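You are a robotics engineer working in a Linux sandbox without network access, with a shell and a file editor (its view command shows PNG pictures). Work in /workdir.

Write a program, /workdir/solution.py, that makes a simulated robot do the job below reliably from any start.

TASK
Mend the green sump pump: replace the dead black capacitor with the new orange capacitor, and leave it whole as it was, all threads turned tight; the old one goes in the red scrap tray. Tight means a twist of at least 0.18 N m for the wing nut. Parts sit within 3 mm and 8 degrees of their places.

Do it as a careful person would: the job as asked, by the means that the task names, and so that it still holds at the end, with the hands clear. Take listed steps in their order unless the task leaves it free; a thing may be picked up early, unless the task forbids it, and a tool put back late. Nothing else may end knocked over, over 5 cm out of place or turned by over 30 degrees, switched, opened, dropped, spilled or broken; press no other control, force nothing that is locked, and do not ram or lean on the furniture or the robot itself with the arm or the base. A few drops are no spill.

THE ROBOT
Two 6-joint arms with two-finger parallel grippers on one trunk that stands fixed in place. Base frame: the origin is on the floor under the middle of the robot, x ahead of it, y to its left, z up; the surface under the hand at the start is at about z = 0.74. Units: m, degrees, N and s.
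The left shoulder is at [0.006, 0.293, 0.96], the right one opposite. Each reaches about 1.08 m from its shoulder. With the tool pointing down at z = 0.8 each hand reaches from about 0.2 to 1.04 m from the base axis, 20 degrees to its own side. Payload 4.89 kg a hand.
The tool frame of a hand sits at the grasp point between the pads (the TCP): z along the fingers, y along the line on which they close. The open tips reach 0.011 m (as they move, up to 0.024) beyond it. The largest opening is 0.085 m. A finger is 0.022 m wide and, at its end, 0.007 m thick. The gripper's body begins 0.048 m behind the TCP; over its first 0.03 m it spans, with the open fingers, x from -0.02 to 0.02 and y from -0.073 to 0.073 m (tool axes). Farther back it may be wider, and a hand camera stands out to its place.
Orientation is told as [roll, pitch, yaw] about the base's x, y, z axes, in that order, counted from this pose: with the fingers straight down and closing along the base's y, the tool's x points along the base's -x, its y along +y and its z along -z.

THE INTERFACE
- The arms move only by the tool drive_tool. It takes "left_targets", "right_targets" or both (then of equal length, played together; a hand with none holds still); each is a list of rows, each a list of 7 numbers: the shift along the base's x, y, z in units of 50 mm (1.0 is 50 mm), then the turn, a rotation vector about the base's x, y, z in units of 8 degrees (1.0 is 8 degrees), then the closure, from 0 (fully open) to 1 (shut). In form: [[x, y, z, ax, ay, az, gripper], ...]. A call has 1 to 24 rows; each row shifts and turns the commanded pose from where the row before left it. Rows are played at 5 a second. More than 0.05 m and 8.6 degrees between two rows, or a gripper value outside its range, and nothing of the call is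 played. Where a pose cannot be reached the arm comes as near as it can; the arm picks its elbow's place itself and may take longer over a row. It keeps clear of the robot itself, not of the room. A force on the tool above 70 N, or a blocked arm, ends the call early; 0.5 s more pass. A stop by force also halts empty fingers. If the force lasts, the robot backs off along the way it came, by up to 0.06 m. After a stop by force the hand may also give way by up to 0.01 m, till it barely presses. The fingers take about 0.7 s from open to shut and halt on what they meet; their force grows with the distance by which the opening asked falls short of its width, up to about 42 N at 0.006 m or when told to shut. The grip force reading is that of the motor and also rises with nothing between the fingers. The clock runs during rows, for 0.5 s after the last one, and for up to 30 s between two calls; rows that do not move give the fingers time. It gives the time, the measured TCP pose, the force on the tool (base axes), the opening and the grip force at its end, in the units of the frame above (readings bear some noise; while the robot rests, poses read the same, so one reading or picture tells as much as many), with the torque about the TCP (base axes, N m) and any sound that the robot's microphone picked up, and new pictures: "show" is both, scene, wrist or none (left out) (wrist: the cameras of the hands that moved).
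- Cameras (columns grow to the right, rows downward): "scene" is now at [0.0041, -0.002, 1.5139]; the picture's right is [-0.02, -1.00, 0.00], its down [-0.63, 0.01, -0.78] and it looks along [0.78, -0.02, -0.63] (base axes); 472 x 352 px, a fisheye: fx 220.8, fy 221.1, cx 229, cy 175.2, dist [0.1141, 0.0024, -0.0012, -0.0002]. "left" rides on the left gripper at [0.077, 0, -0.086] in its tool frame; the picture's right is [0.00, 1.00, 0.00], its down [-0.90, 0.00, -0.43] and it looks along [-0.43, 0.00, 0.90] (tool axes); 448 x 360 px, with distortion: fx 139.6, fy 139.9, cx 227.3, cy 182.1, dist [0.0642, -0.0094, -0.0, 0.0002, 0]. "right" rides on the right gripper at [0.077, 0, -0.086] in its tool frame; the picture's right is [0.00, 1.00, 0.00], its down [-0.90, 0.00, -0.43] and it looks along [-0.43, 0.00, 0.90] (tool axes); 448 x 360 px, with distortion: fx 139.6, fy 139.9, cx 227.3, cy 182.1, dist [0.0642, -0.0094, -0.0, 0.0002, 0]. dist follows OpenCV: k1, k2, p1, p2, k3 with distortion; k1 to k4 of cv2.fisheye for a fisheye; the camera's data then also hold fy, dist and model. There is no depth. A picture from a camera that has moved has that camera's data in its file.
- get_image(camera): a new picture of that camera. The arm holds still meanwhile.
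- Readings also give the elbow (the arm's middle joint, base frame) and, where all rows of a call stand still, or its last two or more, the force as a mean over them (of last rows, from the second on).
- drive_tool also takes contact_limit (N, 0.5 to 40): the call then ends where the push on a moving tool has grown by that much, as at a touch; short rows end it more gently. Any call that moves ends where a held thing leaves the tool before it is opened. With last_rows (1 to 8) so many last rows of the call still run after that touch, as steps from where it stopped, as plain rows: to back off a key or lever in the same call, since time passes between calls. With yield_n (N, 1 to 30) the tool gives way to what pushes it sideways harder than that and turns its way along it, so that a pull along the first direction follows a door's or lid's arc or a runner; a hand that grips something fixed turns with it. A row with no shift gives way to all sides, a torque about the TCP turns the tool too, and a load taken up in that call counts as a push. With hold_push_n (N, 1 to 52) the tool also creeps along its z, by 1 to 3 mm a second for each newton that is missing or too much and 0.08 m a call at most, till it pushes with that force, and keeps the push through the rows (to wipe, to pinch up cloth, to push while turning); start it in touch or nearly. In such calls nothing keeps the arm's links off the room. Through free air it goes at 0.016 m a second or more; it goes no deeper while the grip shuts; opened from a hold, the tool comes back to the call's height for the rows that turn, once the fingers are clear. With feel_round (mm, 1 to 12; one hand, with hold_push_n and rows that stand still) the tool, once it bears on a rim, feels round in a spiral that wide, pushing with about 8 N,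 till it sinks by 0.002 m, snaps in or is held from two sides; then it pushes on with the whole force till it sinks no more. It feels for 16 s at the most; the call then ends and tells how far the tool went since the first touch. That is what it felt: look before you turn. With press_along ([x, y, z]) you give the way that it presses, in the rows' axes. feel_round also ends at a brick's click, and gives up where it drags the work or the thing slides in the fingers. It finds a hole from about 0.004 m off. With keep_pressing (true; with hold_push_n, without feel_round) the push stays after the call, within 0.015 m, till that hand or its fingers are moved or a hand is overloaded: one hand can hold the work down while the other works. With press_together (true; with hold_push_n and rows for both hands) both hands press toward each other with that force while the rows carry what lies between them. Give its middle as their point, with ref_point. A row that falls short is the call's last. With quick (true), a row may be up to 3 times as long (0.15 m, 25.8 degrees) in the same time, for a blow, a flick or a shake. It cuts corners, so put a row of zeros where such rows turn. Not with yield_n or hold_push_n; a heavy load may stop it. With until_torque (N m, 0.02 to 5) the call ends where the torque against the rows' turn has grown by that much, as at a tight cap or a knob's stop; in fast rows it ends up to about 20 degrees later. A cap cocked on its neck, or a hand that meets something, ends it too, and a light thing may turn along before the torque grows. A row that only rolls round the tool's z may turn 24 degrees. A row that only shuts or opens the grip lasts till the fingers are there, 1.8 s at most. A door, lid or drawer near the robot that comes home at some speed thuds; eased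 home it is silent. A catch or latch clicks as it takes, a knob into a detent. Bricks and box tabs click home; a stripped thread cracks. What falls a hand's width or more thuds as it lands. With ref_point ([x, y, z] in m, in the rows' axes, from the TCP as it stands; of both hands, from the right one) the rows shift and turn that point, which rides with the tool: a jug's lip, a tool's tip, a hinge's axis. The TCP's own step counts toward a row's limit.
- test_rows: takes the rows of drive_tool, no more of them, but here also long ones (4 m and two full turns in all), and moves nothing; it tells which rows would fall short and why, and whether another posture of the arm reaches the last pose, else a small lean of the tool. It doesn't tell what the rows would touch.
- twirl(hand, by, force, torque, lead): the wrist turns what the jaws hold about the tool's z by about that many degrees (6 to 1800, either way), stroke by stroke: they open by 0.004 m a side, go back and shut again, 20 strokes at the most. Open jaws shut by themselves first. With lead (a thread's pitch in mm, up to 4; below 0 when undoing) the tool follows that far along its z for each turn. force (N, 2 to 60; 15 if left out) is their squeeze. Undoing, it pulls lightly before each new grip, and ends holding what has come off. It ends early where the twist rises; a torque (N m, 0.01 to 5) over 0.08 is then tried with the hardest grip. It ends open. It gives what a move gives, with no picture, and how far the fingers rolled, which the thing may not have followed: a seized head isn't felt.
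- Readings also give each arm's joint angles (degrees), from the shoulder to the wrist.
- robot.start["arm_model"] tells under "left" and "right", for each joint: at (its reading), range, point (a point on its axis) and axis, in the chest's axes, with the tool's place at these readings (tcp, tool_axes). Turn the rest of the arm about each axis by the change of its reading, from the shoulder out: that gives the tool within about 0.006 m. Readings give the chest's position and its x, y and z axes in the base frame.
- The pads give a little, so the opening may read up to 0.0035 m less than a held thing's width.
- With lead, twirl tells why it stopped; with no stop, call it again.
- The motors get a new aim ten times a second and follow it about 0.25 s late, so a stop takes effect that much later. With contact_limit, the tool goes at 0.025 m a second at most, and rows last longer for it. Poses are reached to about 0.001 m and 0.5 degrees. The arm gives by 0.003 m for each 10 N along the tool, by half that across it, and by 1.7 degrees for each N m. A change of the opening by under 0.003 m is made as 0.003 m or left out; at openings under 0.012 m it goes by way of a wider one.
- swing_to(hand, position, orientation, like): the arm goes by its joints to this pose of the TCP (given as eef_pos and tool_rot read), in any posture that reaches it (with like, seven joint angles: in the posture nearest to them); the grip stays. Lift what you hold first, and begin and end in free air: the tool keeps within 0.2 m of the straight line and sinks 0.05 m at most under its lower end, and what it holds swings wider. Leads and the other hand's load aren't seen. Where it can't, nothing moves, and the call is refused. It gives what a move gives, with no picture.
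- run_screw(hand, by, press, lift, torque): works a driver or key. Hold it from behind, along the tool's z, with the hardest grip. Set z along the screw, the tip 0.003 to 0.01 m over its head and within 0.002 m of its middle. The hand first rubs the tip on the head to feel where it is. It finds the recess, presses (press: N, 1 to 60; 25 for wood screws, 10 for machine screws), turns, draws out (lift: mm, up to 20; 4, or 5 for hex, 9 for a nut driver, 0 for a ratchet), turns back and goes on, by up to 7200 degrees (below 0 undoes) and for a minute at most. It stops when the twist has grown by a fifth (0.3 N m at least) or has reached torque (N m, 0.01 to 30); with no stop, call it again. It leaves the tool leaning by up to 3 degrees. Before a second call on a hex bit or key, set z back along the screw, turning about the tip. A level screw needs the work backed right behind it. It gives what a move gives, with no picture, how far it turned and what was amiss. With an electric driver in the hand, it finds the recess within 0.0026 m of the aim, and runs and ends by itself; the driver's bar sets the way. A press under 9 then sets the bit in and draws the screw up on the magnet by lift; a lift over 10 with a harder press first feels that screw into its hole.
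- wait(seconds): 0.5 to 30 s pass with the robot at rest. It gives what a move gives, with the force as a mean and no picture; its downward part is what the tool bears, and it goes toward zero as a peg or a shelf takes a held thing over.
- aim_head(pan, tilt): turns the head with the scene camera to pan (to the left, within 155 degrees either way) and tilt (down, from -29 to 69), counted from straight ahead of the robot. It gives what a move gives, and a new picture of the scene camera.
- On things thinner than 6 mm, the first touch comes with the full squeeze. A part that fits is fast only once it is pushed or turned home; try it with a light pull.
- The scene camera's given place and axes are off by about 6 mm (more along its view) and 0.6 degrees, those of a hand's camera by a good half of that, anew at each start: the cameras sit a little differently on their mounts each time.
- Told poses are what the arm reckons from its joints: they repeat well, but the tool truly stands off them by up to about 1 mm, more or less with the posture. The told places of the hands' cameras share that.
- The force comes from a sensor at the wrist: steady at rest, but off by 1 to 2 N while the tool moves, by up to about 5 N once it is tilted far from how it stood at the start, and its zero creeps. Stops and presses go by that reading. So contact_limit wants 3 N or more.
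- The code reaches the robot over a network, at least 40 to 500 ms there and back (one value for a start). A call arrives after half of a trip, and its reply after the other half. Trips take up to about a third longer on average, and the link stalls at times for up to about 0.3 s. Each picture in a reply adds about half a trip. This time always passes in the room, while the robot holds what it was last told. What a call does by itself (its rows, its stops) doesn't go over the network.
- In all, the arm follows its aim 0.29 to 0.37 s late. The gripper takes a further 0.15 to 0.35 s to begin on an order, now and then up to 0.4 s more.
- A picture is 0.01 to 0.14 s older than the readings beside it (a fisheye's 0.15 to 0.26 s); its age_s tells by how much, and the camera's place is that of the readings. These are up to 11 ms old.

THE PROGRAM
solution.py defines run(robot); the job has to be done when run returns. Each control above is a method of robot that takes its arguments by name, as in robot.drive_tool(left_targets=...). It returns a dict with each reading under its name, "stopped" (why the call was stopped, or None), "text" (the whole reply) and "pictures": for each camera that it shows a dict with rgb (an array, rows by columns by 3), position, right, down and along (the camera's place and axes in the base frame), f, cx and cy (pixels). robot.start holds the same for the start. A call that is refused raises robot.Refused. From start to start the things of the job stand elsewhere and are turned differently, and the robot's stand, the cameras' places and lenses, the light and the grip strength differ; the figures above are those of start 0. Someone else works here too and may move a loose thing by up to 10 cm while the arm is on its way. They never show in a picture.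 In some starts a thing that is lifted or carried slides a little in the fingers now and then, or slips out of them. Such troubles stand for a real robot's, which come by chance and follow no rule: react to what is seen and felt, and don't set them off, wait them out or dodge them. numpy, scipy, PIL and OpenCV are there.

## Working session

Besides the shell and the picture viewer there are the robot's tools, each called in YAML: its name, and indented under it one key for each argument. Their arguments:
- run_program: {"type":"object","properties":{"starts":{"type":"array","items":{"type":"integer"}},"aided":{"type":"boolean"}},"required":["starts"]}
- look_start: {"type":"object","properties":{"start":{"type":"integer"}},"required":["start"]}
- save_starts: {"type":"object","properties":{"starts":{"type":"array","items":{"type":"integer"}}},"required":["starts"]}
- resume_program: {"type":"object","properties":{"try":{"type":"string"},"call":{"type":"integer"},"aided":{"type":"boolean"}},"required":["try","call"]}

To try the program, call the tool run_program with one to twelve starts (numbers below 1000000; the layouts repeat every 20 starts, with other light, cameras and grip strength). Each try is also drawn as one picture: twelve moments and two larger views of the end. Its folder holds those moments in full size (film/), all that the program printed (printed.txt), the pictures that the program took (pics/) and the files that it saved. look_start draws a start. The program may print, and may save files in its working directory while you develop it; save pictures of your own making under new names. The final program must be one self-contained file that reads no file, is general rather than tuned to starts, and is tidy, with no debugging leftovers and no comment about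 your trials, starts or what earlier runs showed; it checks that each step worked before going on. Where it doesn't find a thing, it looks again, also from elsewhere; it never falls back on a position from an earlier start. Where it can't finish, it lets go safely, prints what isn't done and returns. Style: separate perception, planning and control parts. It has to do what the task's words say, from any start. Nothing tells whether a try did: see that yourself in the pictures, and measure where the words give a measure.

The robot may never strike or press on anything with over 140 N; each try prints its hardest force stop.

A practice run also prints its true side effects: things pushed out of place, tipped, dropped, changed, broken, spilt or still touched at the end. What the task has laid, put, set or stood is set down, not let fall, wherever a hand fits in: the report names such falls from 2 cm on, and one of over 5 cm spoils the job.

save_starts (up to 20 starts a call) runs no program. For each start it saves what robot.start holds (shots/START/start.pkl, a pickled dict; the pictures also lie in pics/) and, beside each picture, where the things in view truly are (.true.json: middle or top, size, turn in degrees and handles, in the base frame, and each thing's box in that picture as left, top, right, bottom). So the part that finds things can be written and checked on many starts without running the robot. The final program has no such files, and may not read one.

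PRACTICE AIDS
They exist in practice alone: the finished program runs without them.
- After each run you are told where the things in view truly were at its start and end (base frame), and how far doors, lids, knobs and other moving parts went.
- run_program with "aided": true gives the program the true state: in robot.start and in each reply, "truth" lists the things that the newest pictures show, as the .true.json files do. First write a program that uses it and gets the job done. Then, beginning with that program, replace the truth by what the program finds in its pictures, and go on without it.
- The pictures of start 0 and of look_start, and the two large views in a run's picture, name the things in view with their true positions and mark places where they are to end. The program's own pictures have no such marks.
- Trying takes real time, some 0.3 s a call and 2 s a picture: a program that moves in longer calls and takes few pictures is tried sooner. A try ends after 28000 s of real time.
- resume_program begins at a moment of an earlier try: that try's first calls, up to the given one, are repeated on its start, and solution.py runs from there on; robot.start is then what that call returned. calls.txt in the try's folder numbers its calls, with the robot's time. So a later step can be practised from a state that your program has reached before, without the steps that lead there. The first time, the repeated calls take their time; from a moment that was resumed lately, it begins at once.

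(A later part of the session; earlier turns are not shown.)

```bash
cd /workdir && ls && wc -l src/*.py && cat dev/mk.sh && cat src/a_head.py
```

```text
dev
pics
runs
shots
solution.py
src
start0
tab.py
tmp
  225 src/a_head.py
  339 src/b_perception.py
  398 src/c_planning.py
  137 src/d_arm.py
  618 src/e_job.py
 1717 total
#!/bin/bash
cd /workdir
S="src/a_head.py src/b_perception.py src/c_planning.py src/d_arm.py src/e_job.py"
case $1 in
 dev) cat $S > solution.py; echo "LAST = {}" >> solution.py; cat dev/dbg.py >> solution.py;;
 drop) cat $S > solution.py; echo "LAST = {}" >> solution.py; cat dev/dbg.py dev/inject.py $2 >> solution.py;;
 lab) cat $S > solution.py; echo "LAST = {}" >> solution.py; cat dev/dbg.py dev/inject.py dev/lab.py $2 >> solution.py;;
 final) cat $S > solution.py;;
esac
python3 -c "import solution" && echo built
"""Replaces the run capacitor of the sump pump and puts the pump together again.

The file has four parts: what is known of the robot and the pump, perception (pictures to poses),
planning (grasps, parking places, routes) and control (arm motions and the steps of the job).
Lengths are in metres and angles in degrees, in the robot's base frame unless said otherwise.
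"""
from dataclasses import dataclass, replace
from itertools import permutations, product

import cv2
import numpy as np
from scipy.spatial.transform import Rotation

# ======================================================================================
# Geometry
# ======================================================================================

UP = np.array([0.0, 0.0, 1.0])


def wrap(angle, period=360.0):
    return (angle + period / 2) % period - period / 2


def unit(angle):
    return np.array([np.cos(np.radians(angle)), np.sin(np.radians(angle)), 0.0])


def bearing(vector):
    return float(np.degrees(np.arctan2(vector[1], vector[0])))


def flat_distance(a, b):
    return float(np.hypot(a[0] - b[0], a[1] - b[1]))


def at_height(point, z):
    return np.array([point[0], point[1], z], float)


def about_z(angle):
    cos, sin, _ = unit(angle)
    return np.array([[cos, -sin, 0.0], [sin, cos, 0.0], [0.0, 0.0, 1.0]])


def attitude(yaw, tilt):
    """Axes of a part that is turned by yaw and has tipped that way by tilt."""
    cos, sin, _ = unit(tilt)
    return about_z(yaw) @ np.array([[cos, 0.0, sin], [0.0, 1.0, 0.0], [-sin, 0.0, cos]])


def tool_axes(yaw, lean=(0.0, 0.0)):
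    """Axes of a tool that is rolled by yaw and whose fingers lean along the level vector lean."""
    tilt = Rotation.from_rotvec([lean[1], -lean[0], 0.0], degrees=True).as_matrix()
    return tilt @ about_z(yaw) @ np.diag([-1.0, 1.0, -1.0])


def ring(radius, *heights, x=0.0, y=0.0):
    return np.array([(x, y, z) + radius * unit(angle) for z in heights for angle in range(0, 360, 20)])


def block(xs, ys, zs):
    return np.array(list(product(xs, ys, zs)), float)


# ======================================================================================
# What is known of the robot and of the pump
# ======================================================================================

TABLE = 0.74
FULL_OPENING = 0.085
ARM_AXIS = {'left': np.array([0.06, 0.42]), 'right': np.array([0.06, -0.42])}
SHOULDER, UPPER_ARM, FOREARM = 0.96, 0.425, 0.392
REST = {'left': np.array([0.36, 0.31, 1.17]), 'right': np.array([0.36, -0.31, 1.17])}
ROLL_RANGE = 168.0
WRIST = 0.242             # from the TCP back to the middle of the wrist
WRIST_ASIDE = 0.134       # from there to the plane of the arm


def fingertip_reach(opening):
    """How far the fingertips stand beyond the TCP."""
    return float(np.interp(opening, [0, 0.015, 0.032, 0.05, 0.085], [0.024, 0.0243, 0.0235, 0.0207, 0.0108]))


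@dataclass(frozen=True)
class Kind:
    """Measures of one kind of part. Its yaw is that of the axis along which the pads lie."""
    name: str
    height: float
    radius: float           # of its footprint
    period: float           # turn after which it looks the same; 0 for a round part
    width: float = 0.0      # between the pads
    tips: float = 0.0       # height of the fingertips over its foot when it is gripped
    opening: float = 0.0    # of the jaws on the way down
    seat: float = 0.0       # height of its foot over the table when it is in the pump
    entry: float = 0.0      # how far over that it first meets the pump
    play: float = 0.0       # a touch within this height of the seat means that it has gone in
    draw: float = 0.0       # straight lift that takes it clear of the pump
    press: float = 0.0      # N with which it is pushed home
    squeeze: float = 0.0    # opening that is asked to grip it; more than 0 for a part that gives


NUT = Kind('wing nut', 0.020, 0.016, 180, 0.0316, 0.0020, 0.048, 0.186, 0.006, 0.0025, 0.030)
COVER = Kind('cover', 0.0893, 0.080, 360, 0.0116, 0.0605, 0.066, 0.132, 0.060, 0.0120, 0.075, 8.0)
BAR = Kind('clamp bar', 0.008, 0.040, 180, 0.0139, 0.0012, 0.034, 0.175, 0.008, 0.0055, 0.030, 34.0)
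CAP = Kind('cushion cap', 0.013, 0.020, 0, 0.0389, 0.0015, 0.060, 0.162, 0.009, 0.0040, 0.045, 6.0, 0.036)
OLD = Kind('dead capacitor', 0.055, 0.015, 0, 0.0297, 0.0260, 0.050, 0.116, 0.020, 0.0100, 0.090)
NEW = Kind('new capacitor', 0.055, 0.015, 0, 0.0297, 0.0260, 0.050, 0.116, 0.020, 0.0100, 0.090, 14.0)
TRAY = Kind('scrap tray', 0.030, 0.088, 180)

STUD_CIRCLE = 0.068
STUD_TURNS = 6.0          # turns of a wing nut between tight and free
PITCH = 0.001
NUT_TIGHT = NUT.seat - STUD_TURNS * PITCH
TIGHT_TORQUE = 0.30       # N m, well over the 0.18 that is asked
DECK = COVER.seat         # height of the open pump's top
LID = 0.057               # height of the cover's flat top over its foot
TRAY_FLOOR = 0.004
TRAY_HALF = np.array([0.052, 0.067])
WORK_AREA = np.array([[-0.42, -0.50], [0.21, 0.355]])     # corners of this job's share of the bench, from the pump


@dataclass(frozen=True)
class Lying:
    """How a part that has tipped over is gripped, and turned toward upright."""
    along: float            # how far from its foot the jaws take it
    tips: float             # height of the fingertips over the floor
    pitches: tuple = ()     # of the hand, at the grip and at the release


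# By kind and tilt.
LYING = {NUT: {98: Lying(0.015, -0.0008, (3.0, -62.0)), 180: Lying(0.016, 0.0005, (0.0, -45.0))},
         CAP: {90: Lying(0.009, 0.012, (35.0, -55.0)), 180: Lying(0.0065, 0.001, (35.0, -55.0))},
         NEW: {90: Lying(0.036, 0.004, (35.0, -55.0)), 180: Lying(0.022, 0.025, (35.0, -55.0))},
         OLD: {90: Lying(0.028, 0.004)}}

WING = ((0.0045, 0.002), (0.0075, 0.002), (0.0158, 0.0135), (0.0158, 0.020), (0.011, 0.020), (0.0045, 0.010))
CAN = np.vstack([ring(0.0125, 0.0, 0.055), ring(0.015, 0.003, 0.052)])
HANDLE = ((0.033, LID), (0.030, 0.075), (0.020, 0.087), (0.008, 0.091))

# Each part as convex pieces of one colour, from its foot up. The last gives its own colour.
SHAPES = {
    NUT: [('bore', ring(0.0028, 0.0)), ('brass', np.vstack([ring(0.0075, 0.0), ring(0.0055, 0.010)])),
          ('bore', ring(0.0028, 0.010)),
          *(('brass', np.vstack([block((-0.00175, 0.00175), [side * y], [z]) for y, z in WING])) for side in (1, -1))],
    COVER: [*(('hole', STUD_CIRCLE * unit(angle) + ring(0.0036, 0.048)) for angle in (30, 150, 270)),
            ('steel', ring(0.047, LID)),
            ('rust', np.vstack([block((-x, x), (-0.0055, 0.0055), [z]) for x, z in HANDLE])),
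            ('white', block((-0.023, 0.023), (0.0095, 0.0375), [LID]))],
    BAR: [('white', np.vstack([ring(0.007, 0.008, x=x) for x in (-0.033, 0.033)]))],
    CAP: [('red', ring(0.0195, 0.0, 0.013))],
    OLD: [('black', CAN)],
    NEW: [('orange', CAN)],
    TRAY: [('red', block((-0.055, 0.055), (-0.070, 0.070), (0.0, 0.030)))],
}


def corners(kind, own=False):
    """All corners of a part's shape, or only those of the pieces that have its own colour."""
    return np.vstack([piece for name, piece in SHAPES[kind] if not own or name == SHAPES[kind][-1][0]])


def foot_height(kind, axes):
    """Height over the floor of the foot of a part that rests on it with these axes."""
    return max(0.0, -(corners(kind) @ axes[2]).min())


@dataclass(eq=False)
class Pose:
    """Where a thing of some kind is."""
    kind: Kind
    pos: np.ndarray = None        # middle of its foot
    yaw: float = 0.0
    tilt: float = 0               # toward its yaw, if it has tipped over

    @property
    def axes(self):
        return attitude(self.yaw, self.tilt)

    def point(self, along):
        """The point on its axis that is so far from its foot."""
        return self.pos + self.axes[:, 2] * along

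    @property
    def middle(self):
        return self.point(self.kind.height / 2)

    @property
    def base(self):
        """The point under its middle on what it rests on."""
        return at_height(self.middle, self.pos[2] - foot_height(self.kind, self.axes))

    @property
    def top(self):
        return self.base[2] + max(self.kind.height, 2 * self.kind.radius if self.tilt % 180 else 0.0)

    @property
    def aloft(self):
        """Tells whether it is in or on the pump, or on another part."""
        return self.base[2] > TABLE + 0.03

    @property
    def period(self):
        return 360 if self.tilt % 180 else self.kind.period


@dataclass(eq=False)
class Part(Pose):
    """A part, where it was last seen, and where it belongs in the pump."""
    home: np.ndarray = None
    fitted: bool = False
    turns: float = 0.0            # of a wing nut, counted from tight

    def adopt(self, pose):
        self.pos, self.yaw, self.tilt = pose.pos, pose.yaw, pose.tilt


class Failure(Exception):
    """The job can't be finished."""


class Mishap(Exception):
    """A step went wrong and may be tried again."""
```

```bash
cd /workdir && cat src/b_perception.py
```

```text
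# ======================================================================================
# Perception
# ======================================================================================

def ramp(value, low, high):
    return np.clip((value - low) / (high - low), 0.0, 1.0)


def local_median(values, low, high, window):
    return low + (high - low) / 255 * cv2.medianBlur(np.uint8(ramp(values, low, high) * 255), int(window) | 1)


@dataclass
class Tones:
    """How much redder, yellower and lighter than the wood each pixel is, and the wood around it."""
    red: np.ndarray
    yellow: np.ndarray
    light: np.ndarray
    glare: np.ndarray       # lightness of the surroundings
    cast: np.ndarray        # red and yellow of the surroundings


def faded(t):
    """How much a pixel lacks the warm colour of the surface around it, be that the wood or the red tray."""
    likeness = ramp(t.red + t.yellow - t.cast, -0.02, -0.13) * ramp(t.red - t.yellow, -0.12, -0.04)
    for outline in cv2.findContours(np.uint8(t.red > 0.25), cv2.RETR_EXTERNAL, cv2.CHAIN_APPROX_SIMPLE)[0]:
        if cv2.contourArea(outline) > 500:
            inside = cv2.fillConvexPoly(np.zeros(t.red.shape, np.uint8), cv2.convexHull(outline), 1) > 0
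            likeness[inside] = ramp(t.red[inside] / np.percentile(t.red[inside], 60), 0.8, 0.45)
    return likeness


# How much a pixel looks like each colour, from 0 to 1.
COLOURS = {
    'brass': lambda t: ramp(t.yellow - t.red + 0.2 * np.maximum(t.light, 0), 0.05, 0.30)
    * ramp(t.red + 0.22 * t.light, 0.24, 0.14) * ramp(t.red, -0.30, -0.18),
    'bore': lambda t: 1 - COLOURS['brass'](t),
    'orange': lambda t: ramp(t.red + 0.22 * t.light + 0.1 * t.yellow, 0.10, 0.34) * ramp(t.yellow, 0.0, 0.10),
    'red': lambda t: ramp(t.red, 0.12, 0.48) * ramp(t.yellow, 0.25, 0.12),
    'green': lambda t: ramp(t.red - t.yellow, -0.12, -0.36) * ramp(t.red, -0.15, -0.28),
    'white': lambda t: ramp(t.light - t.glare, -0.05, 0.55) * ramp(np.abs(t.red - t.yellow), 0.30, 0.15),
    'steel': lambda t: ramp(t.red + t.yellow, -0.02, -0.26) * ramp(t.light, -1.0, -0.7),
    'rust': lambda t: 1 - COLOURS['steel'](t),
    'black': faded,
    'hole': lambda t: ramp(t.light, -0.1, -1.1),
    'wood': lambda t: ramp(np.abs(t.red - t.yellow), 0.10, 0.06) * ramp(np.abs(t.red + t.yellow + 0.05), 0.28, 0.22)
    * ramp(np.abs(t.light - t.glare + 0.1), 0.55, 0.45),
}
LEAST_QUALITY = {NUT: 0.30, COVER: 0.28, BAR: 0.40, CAP: 0.50, OLD: 0.42, NEW: 0.40, TRAY: 0.50}


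class View:
    """One picture: its camera, and its colours relative to the wood of the table."""

    def __init__(self, picture, shift=0.0):
        self.origin = np.asarray(picture['position'], float) + shift
        self.axes = np.array([picture['right'], picture['down'], picture['along']], float).T
        self.focal = np.array([picture['f'], picture.get('fy', picture['f'])], float)
        self.middle = np.array([picture['cx'], picture['cy']], float)
        terms = np.append(picture.get('dist', []), np.zeros(5))
        if picture.get('model') == 'fisheye':
            self.angles = np.linspace(0.0, 1.5, 400)
            slope, terms = self.angles, terms[:4]
        else:
            self.angles = np.linspace(0.0, 1.15, 400)
            slope, terms = np.tan(self.angles), terms[[0, 1, 4]]
        self.radii = np.maximum.accumulate(slope * np.polyval([*terms[::-1], 1.0], slope ** 2))
        logs = np.log(cv2.GaussianBlur(np.asarray(picture['rgb'], np.float32), (0, 0), 0.6) + 8)
        self.size = np.array(logs.shape[1::-1])
        tones = np.dstack([logs[..., 0] - logs[..., 1], logs[..., 1] - logs[..., 2], logs.mean(axis=2)])
        red, yellow, light = np.moveaxis(tones - self._wood(tones), 2, 0)
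        hand_width = 0.11 * self.focal[0] / max(self.origin[2] - TABLE, 0.1)
        self.tones = Tones(red, yellow, light, local_median(light, -0.1, 0.9, 71),
                           local_median(red + yellow, -0.3, 0.1, hand_width))
        self._maps = {}

    def _wood(self, tones):
        pixels = np.mgrid[4:self.size[0]:8, 4:self.size[1]:8].reshape(2, -1).T
        x, y, _ = self.on_plane(pixels, TABLE).T
        samples = tones[pixels[:, 1], pixels[:, 0]]
        lit = samples[:, 2] > np.percentile(samples[:, 2], 75) - 0.8
        on_table = lit & (np.abs(x - 0.68) < 0.33) & (np.abs(y) < 0.45)
        return np.median(samples[on_table if on_table.sum() > 40 else lit], axis=0)

    def project(self, points):
        local = (points - self.origin) @ self.axes
        aside = np.maximum(np.hypot(local[..., 0], local[..., 1]), 1e-9)
        radius = np.interp(np.arctan2(aside, local[..., 2]), self.angles, self.radii)
        return self.middle + self.focal * local[..., :2] * (radius / aside)[..., None]

    def rays(self, pixels):
        offset = (pixels - self.middle) / self.focal
        radius = np.maximum(np.linalg.norm(offset, axis=-1, keepdims=True), 1e-9)
        angle = np.interp(radius, self.radii, self.angles)
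        return np.concatenate([offset / radius * np.sin(angle), np.cos(angle)], axis=-1) @ self.axes.T

    def on_plane(self, pixels, z):
        rays = self.rays(pixels)
        return self.origin + rays * (z - self.origin[2]) / np.minimum(rays[..., 2:], -1e-3)

    def outline(self, points):
        return cv2.convexHull(self.project(points).astype(np.float32))

    def area(self, points):
        return cv2.contourArea(self.outline(points))

    def hides(self, points, point):
        """Tells whether a thing with these corners covers that point in the picture."""
        return cv2.pointPolygonTest(self.outline(points), self.project(point).tolist(), False) > 0

    def colour(self, name):
        if name not in self._maps:
            likeness = COLOURS[name](self.tones).astype(np.float32)
            self._maps[name] = cv2.GaussianBlur(likeness, (0, 0), 0.7)
        return self._maps[name]

    def sample(self, values, points):
        """Values of a map at a grid of points."""
        return cv2.remap(np.float32(values), np.float32(self.project(points)), None, cv2.INTER_LINEAR)

    def shows(self, name, points):
        """Tells for each point whether the picture has that colour where the point would be."""
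        pixels = np.rint(self.project(points)).astype(int)
        inside = np.all((pixels >= 0) & (pixels < self.size), axis=-1)
        column, row = np.moveaxis(np.clip(pixels, 0, self.size - 1), -1, 0)
        return inside & (self.colour(name)[row, column] > 0.5)

    def blobs(self, name):
        """Middles and areas of the patches that have that colour."""
        mask = cv2.morphologyEx((self.colour(name) > 0.45).astype(np.uint8), cv2.MORPH_CLOSE, np.ones((3, 3)))
        _, _, stats, middles = cv2.connectedComponentsWithStats(mask)
        return zip(middles[1:], stats[1:, cv2.CC_STAT_AREA])


@dataclass(eq=False)
class Sighting(Pose):
    """A part as a picture shows it."""
    quality: float = 0.0        # how well it stands out
    agreement: float = 0.0      # how well its outline fits
    eye: np.ndarray = None      # where the camera was

    @property
    def foot_shows(self):
        return bool((self.eye - self.middle) @ self.axes[:, 2] < 0)


class Match:
    """Draws a shape into a patch of a picture, and rates how well the colours agree."""

    def __init__(self, view, kind, tilt, points):
        shape = SHAPES[kind][::-1] if tilt > 135 else SHAPES[kind]
        shape = [piece for piece in shape if piece[0] != 'bore' or not 45 < tilt < 135]
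        self.view, self.shape = view, shape
        self.names = list(dict.fromkeys(name for name, _ in SHAPES[kind][::-1]))
        self.vertices = np.vstack([vertices for _, vertices in shape])
        self.breaks = np.cumsum([len(vertices) for _, vertices in shape])[:-1]
        pixels = view.project(points)
        self.corner = pixels.min(axis=0) - 5
        extent = pixels.max(axis=0) + 5 - self.corner
        self.zoom = min(4.0, 260 / extent.max())
        warp = np.hstack([np.eye(2), -self.corner[:, None]]) * self.zoom
        self.canvas = tuple(int(length) for length in extent * self.zoom)
        self.maps = [cv2.warpAffine(view.colour(name), warp, self.canvas, borderValue=0.4) for name in self.names]
        self.gains = [likeness - cv2.GaussianBlur(likeness, (0, 0), 3 * self.zoom) + 0.15 * (likeness - 0.5)
                      for likeness in self.maps]

    def draw(self, pos, axes):
        pixels = (self.view.project(pos + self.vertices @ axes.T) - self.corner) * self.zoom
        labels = np.full(self.canvas[::-1], 255, np.uint8)
        for (name, _), piece in zip(self.shape, np.split(np.rint(pixels * 16).astype(np.int32), self.breaks)):
            cv2.fillConvexPoly(labels, cv2.convexHull(piece), self.names.index(name), shift=4)
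        return labels

    def score(self, pos, axes):
        labels = self.draw(pos, axes)
        return sum(float(gain[labels == k].sum()) for k, gain in enumerate(self.gains))

    def agreement(self, pos, axes):
        """Correlation between the picture and the shape, blurred as the camera would."""
        drawn = cv2.GaussianBlur((self.draw(pos, axes) == 0).astype(np.float32), (0, 0), 1.2 * self.zoom)
        return float(cv2.matchTemplate(self.maps[0], drawn, cv2.TM_CCOEFF_NORMED)[0, 0])

    def quality(self, pos, axes):
        """How much more of the shape's own colour there is within its outline than just around it."""
        inside = self.draw(pos, axes) == 0
        gap = cv2.distanceTransform((~inside).astype(np.uint8), cv2.DIST_L2, 3) / self.zoom
        around = (gap > 1.0) & (gap < 4.5)
        if not inside.any() or not around.any():
            return 0.0
        return float(self.maps[0][inside].mean() - self.maps[0][around].mean())


def climb(score, start, steps, halvings):
    """Pattern search for the highest score."""
    best, top = np.array(start, float), score(np.array(start, float))
    moves = [sign * move for move in np.diag(steps) if move.any() for sign in (1, -1)]
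    for scale in 0.5 ** np.arange(halvings):
        for _ in range(6):
            before = top
            for move in moves:
                value = score(best + move * scale)
                if value > top:
                    best, top = best + move * scale, value
            if top == before:
                break
    return top, best


def fit_part(view, kind, middle, floor, tilt):
    """Best pose, at this tilt and on a floor of this height, of a part whose own colour is seen about middle."""
    vertices, own = (corners(kind, own) @ attitude(0.0, tilt).T for own in (False, True))
    pivot = (own.min(axis=0) + own.max(axis=0)) / 2
    z = floor + foot_height(kind, attitude(0.0, tilt))
    x, y, _ = view.on_plane(middle, z + pivot[2])
    span = np.linalg.norm((vertices - pivot)[:, :2], axis=1).max()
    match = Match(view, kind, tilt, ring(1.1 * span + 0.010, floor, z + vertices[:, 2].max(), x=x, y=y))

    def pose(state):
        x, y, yaw, scale = state
        return np.array([x, y, z + pivot[2]]) - scale * about_z(yaw) @ pivot, scale * attitude(yaw, tilt)

    def score(state):
        return match.score(*pose(state)) if abs(state[3] - 1) < 0.1 else -np.inf

    period = Pose(kind, tilt=tilt).period
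    turn = 8.0 if period else 0.0
    tries = [climb(score, (x, y, yaw, 1.0), (0.003, 0.003, turn, 0.0), 1) for yaw in range(0, max(period, 1), 30)]
    tries = [climb(score, state, (0.0015, 0.0015, turn / 2, 0.04), 5)
             for _, state in sorted(tries, key=lambda found: -found[0])[:2]]
    _, state = max(tries, key=lambda found: found[0])
    pos, axes = pose(state)
    seen = Sighting(kind, at_height(pos, z), wrap(state[2]), tilt,
                    match.quality(pos, axes), match.agreement(pos, axes), view.origin)
    flipped = replace(seen, pos=seen.point(kind.height), yaw=wrap(seen.yaw + 180), tilt=180 - tilt)
    if kind is CAP:
        return seen if hollow_shows(view, seen) == seen.foot_shows else flipped
    return max(seen, flipped, key=lambda way: foot_marks(view, way)) if kind is NEW else seen


def hollow_shows(view, cap):
    """Tells whether the end of the cap that faces the camera is its hollow foot; its top is evenly lit."""
    rings = [ring(radius, 0.0 if cap.foot_shows else CAP.height) for radius in np.linspace(0.002, 0.0135, 5)]
    light = view.sample(view.tones.light, cap.pos + np.array(rings) @ cap.axes.T)
    return (light + np.roll(light, light.shape[1] // 2, axis=1)).std() > 0.06


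def foot_marks(view, capacitor):
    """How plainly the picture shows the new capacitor's foot: its dark contacts if it stands, else its silver band."""
    tones = view.tones
    if capacitor.tilt % 180:
        toward = bearing((capacitor.eye - capacitor.pos) @ capacitor.axes)
        arc = NEW.radius * np.array([unit(toward + angle) for angle in range(-40, 41, 10)])
        band = capacitor.pos + np.array([arc + UP * height for height in np.arange(0.001, 0.0101, 0.001)]) @ capacitor.axes.T
        return view.sample(tones.light / 2 - tones.red - tones.yellow, band).mean(axis=1).max()
    face = capacitor.pos + ring(0.006, 0.0)[None]
    return -view.sample(tones.light + tones.red, face).mean() if capacitor.foot_shows else 0.15


def sightings(view, part, near, radius):
    """Each way to see the part within radius of near, on a floor of that height. The likeliest is first."""
    kind = part.kind
    own = corners(kind, own=True)
    centre = (own.min(axis=0) + own.max(axis=0)) / 2
    middles = [view.project(near + about_z(part.yaw) @ centre)]
    for middle, area in view.blobs(SHAPES[kind][-1][0]):
        spot = view.on_plane(middle, near[2] + centre[2])
        if flat_distance(spot, near) < radius + kind.radius and 0.2 < area / view.area(spot + own - centre) < 3.0:
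            middles.append(middle)
    tilts = [0] if part.fitted else [0, *LYING.get(kind, ())]
    fits = [fit_part(view, kind, middle, near[2], tilt)
            for middle in middles if np.all((middle >= 0) & (middle < view.size)) for tilt in tilts]
    fits = [replace(seen, agreement=seen.agreement - 0.03 * (seen.tilt != part.tilt)) for seen in fits
            if seen.quality > LEAST_QUALITY[kind] and flat_distance(seen.middle, near) < radius]
    return sorted(fits, key=lambda seen: flat_distance(seen.middle, near) - 0.05 * seen.quality - seen.agreement)


def best_pair(seen):
    """The two sightings from different places that bear each other out best, as (merit, better, other)."""
    def worth(sighting):
        return sighting.agreement + (sighting.quality - np.linalg.norm(sighting.pos - sighting.eye)) / 4

    pairs = [(0.6 * worth(a) + 0.4 * worth(b) - 5 * flat_distance(a.middle, b.middle), a, b)
             for a, b in permutations(seen, 2)
             if np.linalg.norm(a.eye - b.eye) > 0.08 and a.tilt == b.tilt and np.linalg.norm(a.base - b.base) < 0.025]
    return max(pairs, key=lambda pair: pair[0], default=(0.0, None, None))


def triangulated(one, other):
    """The first sighting, moved along its line of sight to where that comes nearest to the other's."""
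    rays = np.array([one.middle - one.eye, other.eye - other.middle]).T
    share = np.linalg.lstsq(rays, other.eye - one.eye, rcond=None)[0][0]
    return replace(one, pos=one.pos + (share - 1) * rays[:, 0])


def merged(best, best_axes, other, other_axes):
    """One sighting from two between which the hand has rolled, and the camera's offset in the tool's frame."""
    offset = np.append(np.linalg.solve((other_axes - best_axes)[:2, :2], (other.middle - best.middle)[:2]), 0.0)
    pos = at_height(best.pos - best_axes @ offset, best.pos[2])
    return replace(best, pos=pos, yaw=best.yaw + wrap(other.yaw - best.yaw, 180) / 2), offset


def find_pump(view):
    """Foot of the pump, roughly, from its green body; None if the picture doesn't show it."""
    fits = []
    for middle, area in view.blobs('green'):
        x, y, _ = view.on_plane(middle, TABLE + 0.04)
        if 0.3 < x < 1.1 and abs(y) < 0.7:
            fits.append((abs(np.log(area / view.area(ring(0.045, TABLE, TABLE + 0.10, x=x, y=y)))), x, y))
    return np.array([*min(fits)[1:], TABLE]) if fits and min(fits)[0] < 0.9 else None


def stud_circle(studs):
    """Foot and yaw of the pump from the places of its three studs."""
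    centre = at_height(np.mean(studs, axis=0), TABLE)
    return centre, bearing(sum(about_z(-120 * k) @ (stud - centre) for k, stud in enumerate(studs)))


def pump_pose(view, rough):
    """Foot and yaw of the closed pump, from its cover and wing nuts; None if the picture doesn't show them."""
    for cover in sightings(view, Part(COVER, fitted=True), rough + UP * COVER.seat, 0.10):
        studs = [cover.pos + STUD_CIRCLE * unit(cover.yaw - 90 + 120 * k) for k in range(3)]
        nuts = [sightings(view, Part(NUT, fitted=True), at_height(stud, TABLE + NUT_TIGHT), 0.015) for stud in studs]
        if all(nuts):
            return stud_circle([seen[0].pos for seen in nuts])
    return None


def sag(view, kind, pos, axes, down):
    """How far along down a held part is seen to be from the pose that it should have."""
    vertices = pos + corners(kind) @ axes.T
    match = Match(view, kind, 0, np.vstack([vertices - 0.005 * down, vertices + 0.02 * down]))

    def score(state):
        return match.score(pos + state[0] * down + state[1] * axes[:, 1], axes)

    tries = [climb(score, (depth, 0.0), (0.002, 0.001), 4) for depth in (0.0, 0.006, 0.012)]
    return float(max(tries, key=lambda found: found[0])[1][0])
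```

```bash
cd /workdir && cat src/c_planning.py
```

```text
# ======================================================================================
# Planning
# ======================================================================================

STEEP = 25.0              # lean from which a hand counts as steep
ALL_PITCHES = (0, 10, -10, 20, -20, 28, -30, 35, -40, -50, -58)     # the camera is low at those above 0


@dataclass(frozen=True)
class Grasp:
    """How a hand stands at a part: its roll, and its tilt about the line on which the jaws close."""
    side: str
    yaw: float
    pitch: float = 0.0

    @property
    def lean(self):
        return self.pitch * unit(self.yaw)[:2]

    @property
    def axes(self):
        return tool_axes(self.yaw, self.lean)

    @property
    def corner(self):
        """How much lower than its middle the corner of a fingertip is."""
        return 0.011 * abs(unit(self.pitch)[1])

    def tcp(self, width, foot, tips):
        """TCP that brings the fingertips so high over foot, when the jaws are so wide."""
        bite = 0.003
        return foot + UP * (tips + bite) - self.axes[:, 2] * (fingertip_reach(width) - bite)

    def snug(self, part):
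        """Tells whether the pads meet the part where they should; if not, they catch it as it comes."""
        return not part.period or abs(wrap(self.yaw - part.yaw, 180)) < 1 or part.fitted

    def opening(self, part):
        if self.snug(part):
            return part.kind.opening
        return max(part.kind.opening, np.ptp(corners(part.kind) @ part.axes.T @ self.axes[:, 1]) + 0.018)

    def on(self, part):
        """TCP at which the jaws are shut on the part. Leaning fingers take a low part with their lower corners."""
        kind, spot, tips = part.kind, part.pos, part.kind.tips
        if part.tilt:
            lying = LYING[kind][part.tilt]
            spot, tips = at_height(part.point(lying.along) if self.snug(part) else part.middle, part.base[2]), lying.tips
        rise = max(0.0, min(tips, 0.0012) + self.corner - tips)
        ahead = rise * np.sign(self.pitch) * unit(self.yaw)
        return self.tcp(kind.width if self.snug(part) else 0.015, spot + ahead, tips + rise)

    def over(self, part):
        """TCP from which the hand looks at the part."""
        tcp = self.tcp(part.kind.width, at_height(part.middle, part.top), 0.02 + self.corner)
        return within_reach(self.side, tcp, self.axes)


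@dataclass(frozen=True)
class Route:
    """The grasps with which a part is taken up and put at its goal."""
    take: Grasp
    put: Grasp
    goal: np.ndarray
    cost: float


def upright(lean):
    """The lean with which a hand travels and rolls: none instead of a steep one."""
    return np.asarray(lean, float) * (np.linalg.norm(lean) < STEEP)


def up_to(pitch):
    return np.arange(-pitch, pitch + 0.1, 1.5)


def first(options):
    return next(filter(None, options), None)


def heading(side, tcp):
    """Tool yaw at which the wrist's last joint stands in the middle of its range."""
    offset = tcp[:2] - ARM_AXIS[side]
    aside = np.degrees(np.arcsin(min(1.0, WRIST_ASIDE / np.linalg.norm(offset))))
    return bearing(offset) + (aside if side == 'left' else -aside)


def arm_joints(side, tcp, axes):
    """The shoulder, the forearm's end, and the wrist's two joints after that."""
    wrist = tcp - WRIST * axes[:, 2]
    plane = heading(side, wrist)
    outward, upward = axes[:, 2] @ unit(plane), axes[2, 2]
    knuckle = wrist + 0.1 * (upward * unit(plane) - outward * UP) / np.hypot(outward, upward)
    end = knuckle + WRIST_ASIDE * unit(plane + (90 if side == 'left' else -90))
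    return at_height(ARM_AXIS[side], SHOULDER), end, knuckle, wrist


def spare_reach(side, tcp, axes):
    """How much farther the arm could stretch at this pose."""
    shoulder, end, _, _ = arm_joints(side, tcp, axes)
    return np.sqrt(max((UPPER_ARM + FOREARM) ** 2 - (end[2] - SHOULDER) ** 2, 0.0)) - flat_distance(end, shoulder)


def within_reach(side, tcp, axes):
    """The point, drawn toward the arm as far as it has to be."""
    offset = np.append(tcp[:2] - ARM_AXIS[side], 0.0)
    return tcp - offset / np.linalg.norm(offset) * max(0.0, 0.006 - spare_reach(side, tcp, axes))


def column(side, tcp, axes, top):
    """Points on the way from tcp up to the height top, as straight as the arm reaches. A steep hand backs out."""
    heights = np.linspace(tcp[2], top, int(np.ceil(max(top - tcp[2], 0.0) / 0.04)) + 1)
    foot = tcp - 0.07 * axes[:, 2] * (-axes[2, 2] < unit(STEEP)[0])
    return [tcp] + [within_reach(side, at_height(foot, z), axes) for z in heights[1:]]


def hand_spheres(opening):
    """Spheres (x, y, z, radius in the tool's frame) that enclose fingers, body and camera."""
    y = opening / 2
    fingers = [(x, y + 0.004, z, 0.006) for x in (-0.006, 0.006) for z in (0.018, 0.009, 0.0)]
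    links = [(0, y + 0.007, -0.012, 0.012), (0, y + 0.014, -0.030, 0.017), (0, 0.028 + y / 2, -0.052, 0.022),
             (0, 0.048, -0.075, 0.022), *((-0.040, 0.005, z, 0.017) for z in (-0.098, -0.120, -0.142))]
    body = [(0, 0, -0.075, 0.028), (0, 0, -0.105, 0.039), (0, 0, -0.140, 0.040), (0, 0, -0.180, 0.043),
            (0.076, 0, -0.104, 0.028), (0.065, 0, -0.130, 0.030)]
    return np.array([(x, side * y, z, r) for x, y, z, r in fingers + links for side in (1, -1)] + body, float)


def arm_spheres(side, tcp, axes):
    """Spheres (x, y, z, radius) that enclose the wrist and the forearm."""
    shoulder, end, knuckle, wrist = arm_joints(side, tcp, axes)
    span = np.linalg.norm(shoulder - end)
    bend = np.degrees(np.arccos(min(1.0, (FOREARM ** 2 + span ** 2 - UPPER_ARM ** 2) / (2 * FOREARM * span))))
    slope = bend + np.degrees(np.arcsin((SHOULDER - end[2]) / span))
    elbow = end + FOREARM * attitude(bearing(shoulder - end), -slope)[:, 0]
    middles = np.vstack([np.linspace(*ends, count) for *ends, count in ((wrist, knuckle, 3), (knuckle, end, 3), (end, elbow, 7))])
    return np.column_stack([middles, np.full(len(middles), 0.058)])


def pillars(part):
    """A part as upright cylinders (offset from its base, radius, height)."""
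    kind, along = part.kind, unit(part.yaw)
    if kind is COVER:
        ears = [(STUD_CIRCLE * unit(part.yaw + angle), 0.012, LID - 0.008) for angle in (30, 150, 270)]
        return [(0.0, 0.056, LID), *ears, *((x * along, 0.012, kind.height) for x in (-0.022, 0.0, 0.022))]
    if kind is BAR:
        return [(x * along, 0.010, kind.height) for x in np.linspace(-0.032, 0.032, 6)]
    spread = max(kind.height / 2 - 0.013, 0.0) if part.tilt % 180 else 0.0
    return [(x * along, kind.radius + 0.002, part.top - part.base[2]) for x in {-spread, spread}]


def nearest_side(*places):
    """The arm that has less far to go to the farthest of these places."""
    return min(ARM_AXIS, key=lambda side: max(flat_distance(place, ARM_AXIS[side]) for place in places))


def clear_of_other_arm(side, spots):
    return np.linalg.norm(spots[..., :2] - REST['left' if side == 'right' else 'right'][:2], axis=-1) > 0.30


class Bench:
    """What stands on the table, as upright cylinders (x, y, radius, top, bottom), and ways among them."""

    def __init__(self, centre, parts, tray):
        self.centre, self.yaw = centre, 0.0
        self.parts, self.tray = parts, tray
        self.views = []

    def on_pump(self, x, y, z):
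        return self.centre + about_z(self.yaw) @ np.array([x, y, z])

    def stud(self, index, z):
        return self.centre + STUD_CIRCLE * unit(self.yaw + 120 * index) + UP * z

    def in_tray(self, point):
        tray = self.tray
        return tray.pos is not None and bool(np.all(np.abs(about_z(-tray.yaw) @ (point - tray.pos))[:2] < TRAY_HALF))

    def floor(self, point):
        return at_height(point, TABLE + (TRAY_FLOOR if self.in_tray(point) else 0.0))

    def landings(self, part):
        """Where a part may have come to lie: on the table, the cover or the open pump, as (middle, radius)."""
        cover = next(other for other in self.parts if other.kind is COVER)
        places = [(self.centre + (*WORK_AREA.mean(axis=0), 0.0), 0.55)]
        if part.kind is not TRAY and part is not cover:
            places.append((cover.pos + UP * LID, 0.08))
        if part.kind is not TRAY and not cover.fitted:
            places.append((self.centre + UP * (DECK + 0.02), 0.08))
        return places

    def admits(self, view, seen, part):
        """Tells whether a sighting can be of this part: it is in the work area, and not of some other thing."""
        others = [other for other in self.parts if other is not part and other.pos is not None]
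        if seen.aloft:
            return all(flat_distance(seen.middle, other.middle) > 0.02 for other in others if other.kind is part.kind)
        things = [self.centre + ring(0.058, 0.0, DECK)]
        if part.kind not in (COVER, TRAY):
            things += [other.pos + corners(other.kind) @ other.axes.T for other in others]
        offset = (seen.middle - self.centre)[:2]
        return bool(np.all((offset > WORK_AREA[0]) & (offset < WORK_AREA[1]))) and not any(
            view.hides(points, seen.base) for points in things)

    def cylinders(self, skip):
        """The pump with its pipe, cord, posts and studs, the next job's things, the parts and the tray's rim."""
        rows = [(*self.on_pump(x, y, 0)[:2], radius, TABLE + top, TABLE) for x, y, radius, top in (
            (0.0, 0.0, 0.062, 0.06), (0.0, 0.0, 0.056, DECK), (0.045, -0.080, 0.024, 0.10), (0.040, 0.066, 0.020, DECK),
            (0.0, 0.033, 0.004, 0.187), (0.0, -0.033, 0.004, 0.187), (0.0, WORK_AREA[1, 1] + 0.27, 0.25, 0.14))]
        for index in range(3):
            x, y, deck = self.stud(index, DECK)
            rows += [(x, y, 0.012, deck, deck - 0.03), (x, y, 0.004, deck + 0.06, deck)]
        for part in self.parts:
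            if part is not skip and part.pos is not None:
                floor = part.base[2]
                rows += [(*(part.base + offset)[:2], radius, floor + top, floor) for offset, radius, top in pillars(part)]
        tray = self.tray
        if tray.pos is not None:
            rim = [(x, y) for x, y in product(np.linspace(-1, 1, 17), repeat=2) if max(abs(x), abs(y)) == 1]
            rim = tray.pos[:2] + (np.array(rim) * TRAY_HALF) @ about_z(tray.yaw)[:2, :2].T
            rows += [(x, y, 0.004, TABLE + TRAY.height, TABLE) for x, y in rim] + [(*tray.pos[:2], 0.06, 0.0, 0.0)]
        return np.array(rows)

    @staticmethod
    def clearance(side, tcp, axes, opening, cylinders):
        """Least gap between the hand and the cylinders, or between the arm and these or the table."""
        hand, arm = hand_spheres(opening), arm_spheres(side, tcp, axes)
        spheres = np.vstack([np.column_stack([tcp + hand[:, :3] @ axes.T, hand[:, 3]]), arm])
        aside = np.linalg.norm(spheres[:, None, :2] - cylinders[:, :2], axis=2) - cylinders[:, 2]
        above = np.maximum(spheres[:, 2:3] - cylinders[:, 3], cylinders[:, 4] - spheres[:, 2:3])
        gaps = np.hypot(np.maximum(aside, 0), np.maximum(above, 0)) + np.minimum(np.maximum(aside, above), 0)
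        return float((gaps - spheres[:, 3:]).min(initial=(arm[:, 2] - arm[:, 3]).min() - TABLE))

    def cruise_height(self, start, goal, hang, skip):
        """TCP height at which the hand, and a load that hangs so far below it, clears the way."""
        cylinders = self.cylinders(skip)
        way = np.linspace(start[:2], goal[:2], 30)
        aside = np.linalg.norm(way[:, None] - cylinders[:, :2], axis=2).min(axis=0) - cylinders[:, 2]
        top = cylinders[aside < 0.11, 3].max(initial=TABLE + 0.02)
        return max(top + 0.015 + hang, min(start[2], goal[2]))

    def cramped(self, side, points, axes, opening, skip):
        """Tells whether the hand passes close by something at one of these points."""
        cylinders = self.cylinders(skip)
        return any(self.clearance(side, point, axes, opening, cylinders) < 0.012 for point in points)

    def room_to_roll(self, part, grasp, start, end):
        """Tells whether the hand can roll from start to end over the part. The leaflet stands behind the pump."""
        if part.fitted:
            return True
        tcp, cylinders = grasp.over(part), self.cylinders(part)
        return (part.aloft or part.pos[0] < self.centre[0] + 0.03) and all(
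            self.clearance(grasp.side, tcp, tool_axes(yaw, grasp.lean), part.kind.opening, cylinders) > 0.008
            for yaw in np.linspace(start, end, 13))

    def rate(self, grasp, part, tcp, floor, opening):
        """Cost of this grasp at this TCP, over a floor of this height or else in the pump. None if it can't be done."""
        axes = grasp.axes
        if abs(wrap(grasp.yaw - heading(grasp.side, tcp - WRIST * axes[:, 2]))) > ROLL_RANGE - 12:
            return None
        if spare_reach(grasp.side, tcp + UP * (0.05 if floor else part.kind.draw), axes) < 0.008:
            return None
        if not floor:
            return abs(grasp.pitch)
        cylinders = self.cylinders(part)
        cylinders = cylinders[cylinders[:, 3] > floor + (0.012 if floor > TABLE + 0.03 else 0.0)]
        if tcp[0] - WRIST * axes[0, 2] > self.centre[0] + WORK_AREA[1, 0] + 0.04:
            return None
        room = 1.0
        for point in [tcp, *column(grasp.side, tcp + UP * 0.04, axes, TABLE + 0.27)]:
            room = min(room, self.clearance(grasp.side, point, axes, opening, cylinders))
            if room < 0.003:
                return None
        camera_away = 3 * (1 - unit(grasp.yaw)[0]) if tcp[0] > self.centre[0] - 0.05 else 0.0
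        return abs(grasp.pitch) + camera_away + 1000 * max(0.0, 0.025 - room)

    def yaws(self, part, in_pump):
        """Tool yaws at which the jaws fit the part, in the pump or as it is on the table."""
        if part.kind is NUT and in_pump:
            return [bearing(part.home - self.centre) + turn + flip for turn in (0, -20, 20) for flip in (0, 180)]
        if in_pump:
            return [self.yaw + 90, self.yaw - 90]
        return [part.yaw, part.yaw + 180] if part.period else list(np.arange(-180.0, 180.0, 15.0))

    def rated(self, part, grasps):
        """Those of the grasps with which the part can be taken up, with their costs."""
        floor = None if part.fitted else part.base[2]
        costs = [(self.rate(grasp, part, grasp.on(part), floor, grasp.opening(part)), grasp)
                 for grasp in grasps if grasp.opening(part) <= FULL_OPENING]
        return [(cost, grasp) for cost, grasp in costs if cost is not None]

    def best_route(self, part, takes, puts, goal, tips, facing=(0.0, 180.0)):
        """Cheapest route from one of the rated grasps takes to one of the grasps puts; None if there is none.

        The part has to end with the yaw that facing gives, within the margin that it gives.
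        """
        routes = []
        floor = None if goal is part.home else goal[2]
        for put in puts if takes else ():
            tcp = put.tcp(part.kind.width, goal, max(tips, put.corner))
            put_cost = self.rate(put, part, tcp, floor, part.kind.opening)
            for take_cost, take in takes if put_cost is not None else ():
                turn = wrap(put.yaw - take.yaw)
                if abs(wrap(part.yaw + turn - facing[0])) <= facing[1]:
                    cost = take_cost + put_cost + abs(turn) / 200 + abs(wrap(take.yaw)) / 2000
                    routes.append(Route(take, put, goal, cost))
        return min(routes, key=lambda route: route.cost, default=None)

    def plan_transfer(self, side, part, goal, pitches, snug=True):
        """Route on which the part keeps its tilt, with the hand as upright as can be."""
        best, facing = None, (0.0, 180.0)
        take_yaws = self.yaws(part, part.fitted) if snug else part.yaw + np.arange(0.0, 360.0, 15.0)
        put_yaws = self.yaws(part, True) if goal is part.home else take_yaws[0] + np.arange(0.0, 360.0, 15.0)
        if part.kind is COVER and goal is part.home:
            facing = (self.yaw + 90, 90.0)
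        elif part.tilt and part.period and part.kind is not OLD and snug:
            facing = (bearing(goal - self.centre), 30.0)
        for pitch in sorted(pitches, key=abs):
            if best and best.cost <= 2 * abs(pitch):
                break
            takes = self.rated(part, [Grasp(side, yaw, pitch) for yaw in take_yaws])
            puts = [Grasp(side, yaw, pitch) for yaw in put_yaws]
            route = self.best_route(part, takes, puts, goal, 0.0 if part.tilt else part.kind.tips, facing)
            if route and (best is None or route.cost < best.cost):
                best = route
        return best

    def plan_righting(self, side, part, goal):
        """Route on which a part that has tipped over is turned toward upright."""
        lying = LYING[part.kind][part.tilt] if part.tilt else None
        if not lying or not lying.pitches or part.aloft:
            return None
        yaws = [part.yaw + 180] if part.tilt % 180 else self.yaws(part, False)
        takes = self.rated(part, [Grasp(side, yaw, lying.pitches[0]) for yaw in yaws])
        turns = [sign * turn for turn in (90, 70, 110, 50, 130) for sign in (1, -1)]
        puts = [Grasp(side, heading(side, goal) + turn, lying.pitches[1]) for turn in turns]
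        return self.best_route(part, takes, puts, goal, 0.0)

    def plan_parking(self, part, sides, next_side):
        """Route by which one of these arms brings the part to where the next one can take it.

        Best is a route that rights it. For a part in a tight corner, any grip with a leaning hand will do.
        """
        options = [(side, place) for side in sides for place in self.parking_places(part, {side, next_side})]
        route = (first(self.plan_righting(side, part, place) for side, place in options)
                 or first(self.plan_transfer(side, part, place, up_to(12 if part.fitted else 24))
                          for side, place in options))
        if route or part.fitted:
            return route
        return first(self.plan_transfer(side, part, place, ALL_PITCHES, snug=part.kind in (CAP, COVER))
                     for side, place in options)

    def plan_set_down(self, part, grasp, places):
        """Route to the first of these places that a part which is held with this grasp can be brought to."""
        puts = [Grasp(grasp.side, grasp.yaw + turn, grasp.pitch) for turn in np.arange(0.0, 360.0, 15.0)]
        tips = 0.0 if part.tilt else part.kind.tips
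        return first(self.best_route(part, [(0.0, grasp)], puts, place, tips) for place in places)

    def pump_grasp(self, side, part):
        """The most upright grasp with which the hand reaches a part in the pump."""
        yaws = sorted(self.yaws(part, True), key=lambda yaw: abs(wrap(yaw - heading(side, part.home))))
        for pitch, yaw in product(np.arange(0.0, 18.1, 1.5), yaws):
            grasp = Grasp(side, yaw, pitch)
            if self.rate(grasp, part, grasp.tcp(part.kind.width, part.home, part.kind.tips), None, 0.0) is not None:
                return grasp
        raise Failure(f'the {part.kind.name} is out of reach')

    def parking_places(self, part, sides):
        """Bare spots between the robot and the pump that the hands named reach, the best first."""
        grid = np.mgrid[-0.30:0.031:0.01, -0.30:0.301:0.01].reshape(2, -1).T
        spots = self.centre[:2] + grid
        usable = spots[:, 0] > 0.30
        for side in sides:
            usable &= np.abs(np.linalg.norm(spots - ARM_AXIS[side], axis=1) - 0.59) < 0.23
            usable &= clear_of_other_arm(side, spots)
        crowding = np.zeros(len(spots))
        for x, y, radius, top, _ in self.cylinders(part):
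            gap = np.hypot(spots[:, 0] - x, spots[:, 1] - y) - radius
            wanted = max(0.125 if top > TABLE + 0.10 else 0.06, part.kind.radius + 0.035)
            usable &= gap > part.kind.radius + 0.015
            crowding = np.maximum(crowding, wanted - gap)
        footprint = np.vstack([ring(radius, TABLE) for radius in np.linspace(0.0, part.kind.radius + 0.04, 4)])
        spots, grid, crowding = spots[usable], grid[usable], crowding[usable]
        points = np.pad(spots, ((0, 0), (0, 1)))[:, None] + footprint
        strange = 1 - np.any([view.shows('wood', points) for view in self.views], axis=0).mean(axis=1)
        own_side = np.mean([ARM_AXIS[side] for side in sides], axis=0)
        cost = np.linalg.norm(grid, axis=1) + 0.3 * np.linalg.norm(spots - own_side, axis=1)
        places = []
        for spot in spots[np.argsort(cost + 20 * crowding + 2 * np.maximum(strange - 0.05, 0.0))]:
            if len(places) < 5 and all(flat_distance(spot, place) > 0.06 for place in places):
                places.append(at_height(spot, TABLE))
        return places

    def lookouts(self, side):
        """Poses (TCP, yaw) high over the bench from which to search it, beginning over the pump."""
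        offsets = ((0.02, 0.05), (0.02, -0.05), (-0.10, -0.19), (-0.10, 0.19), (0.08, 0.20), (0.08, -0.20), (-0.22, 0.0))
        spots = [within_reach(side, self.centre + (x, y, 0.31), tool_axes(0.0)) for x, y in offsets]
        return [(spot, yaw) for yaw in (0.0, 150.0) for spot in spots if clear_of_other_arm(side, spot)]
```

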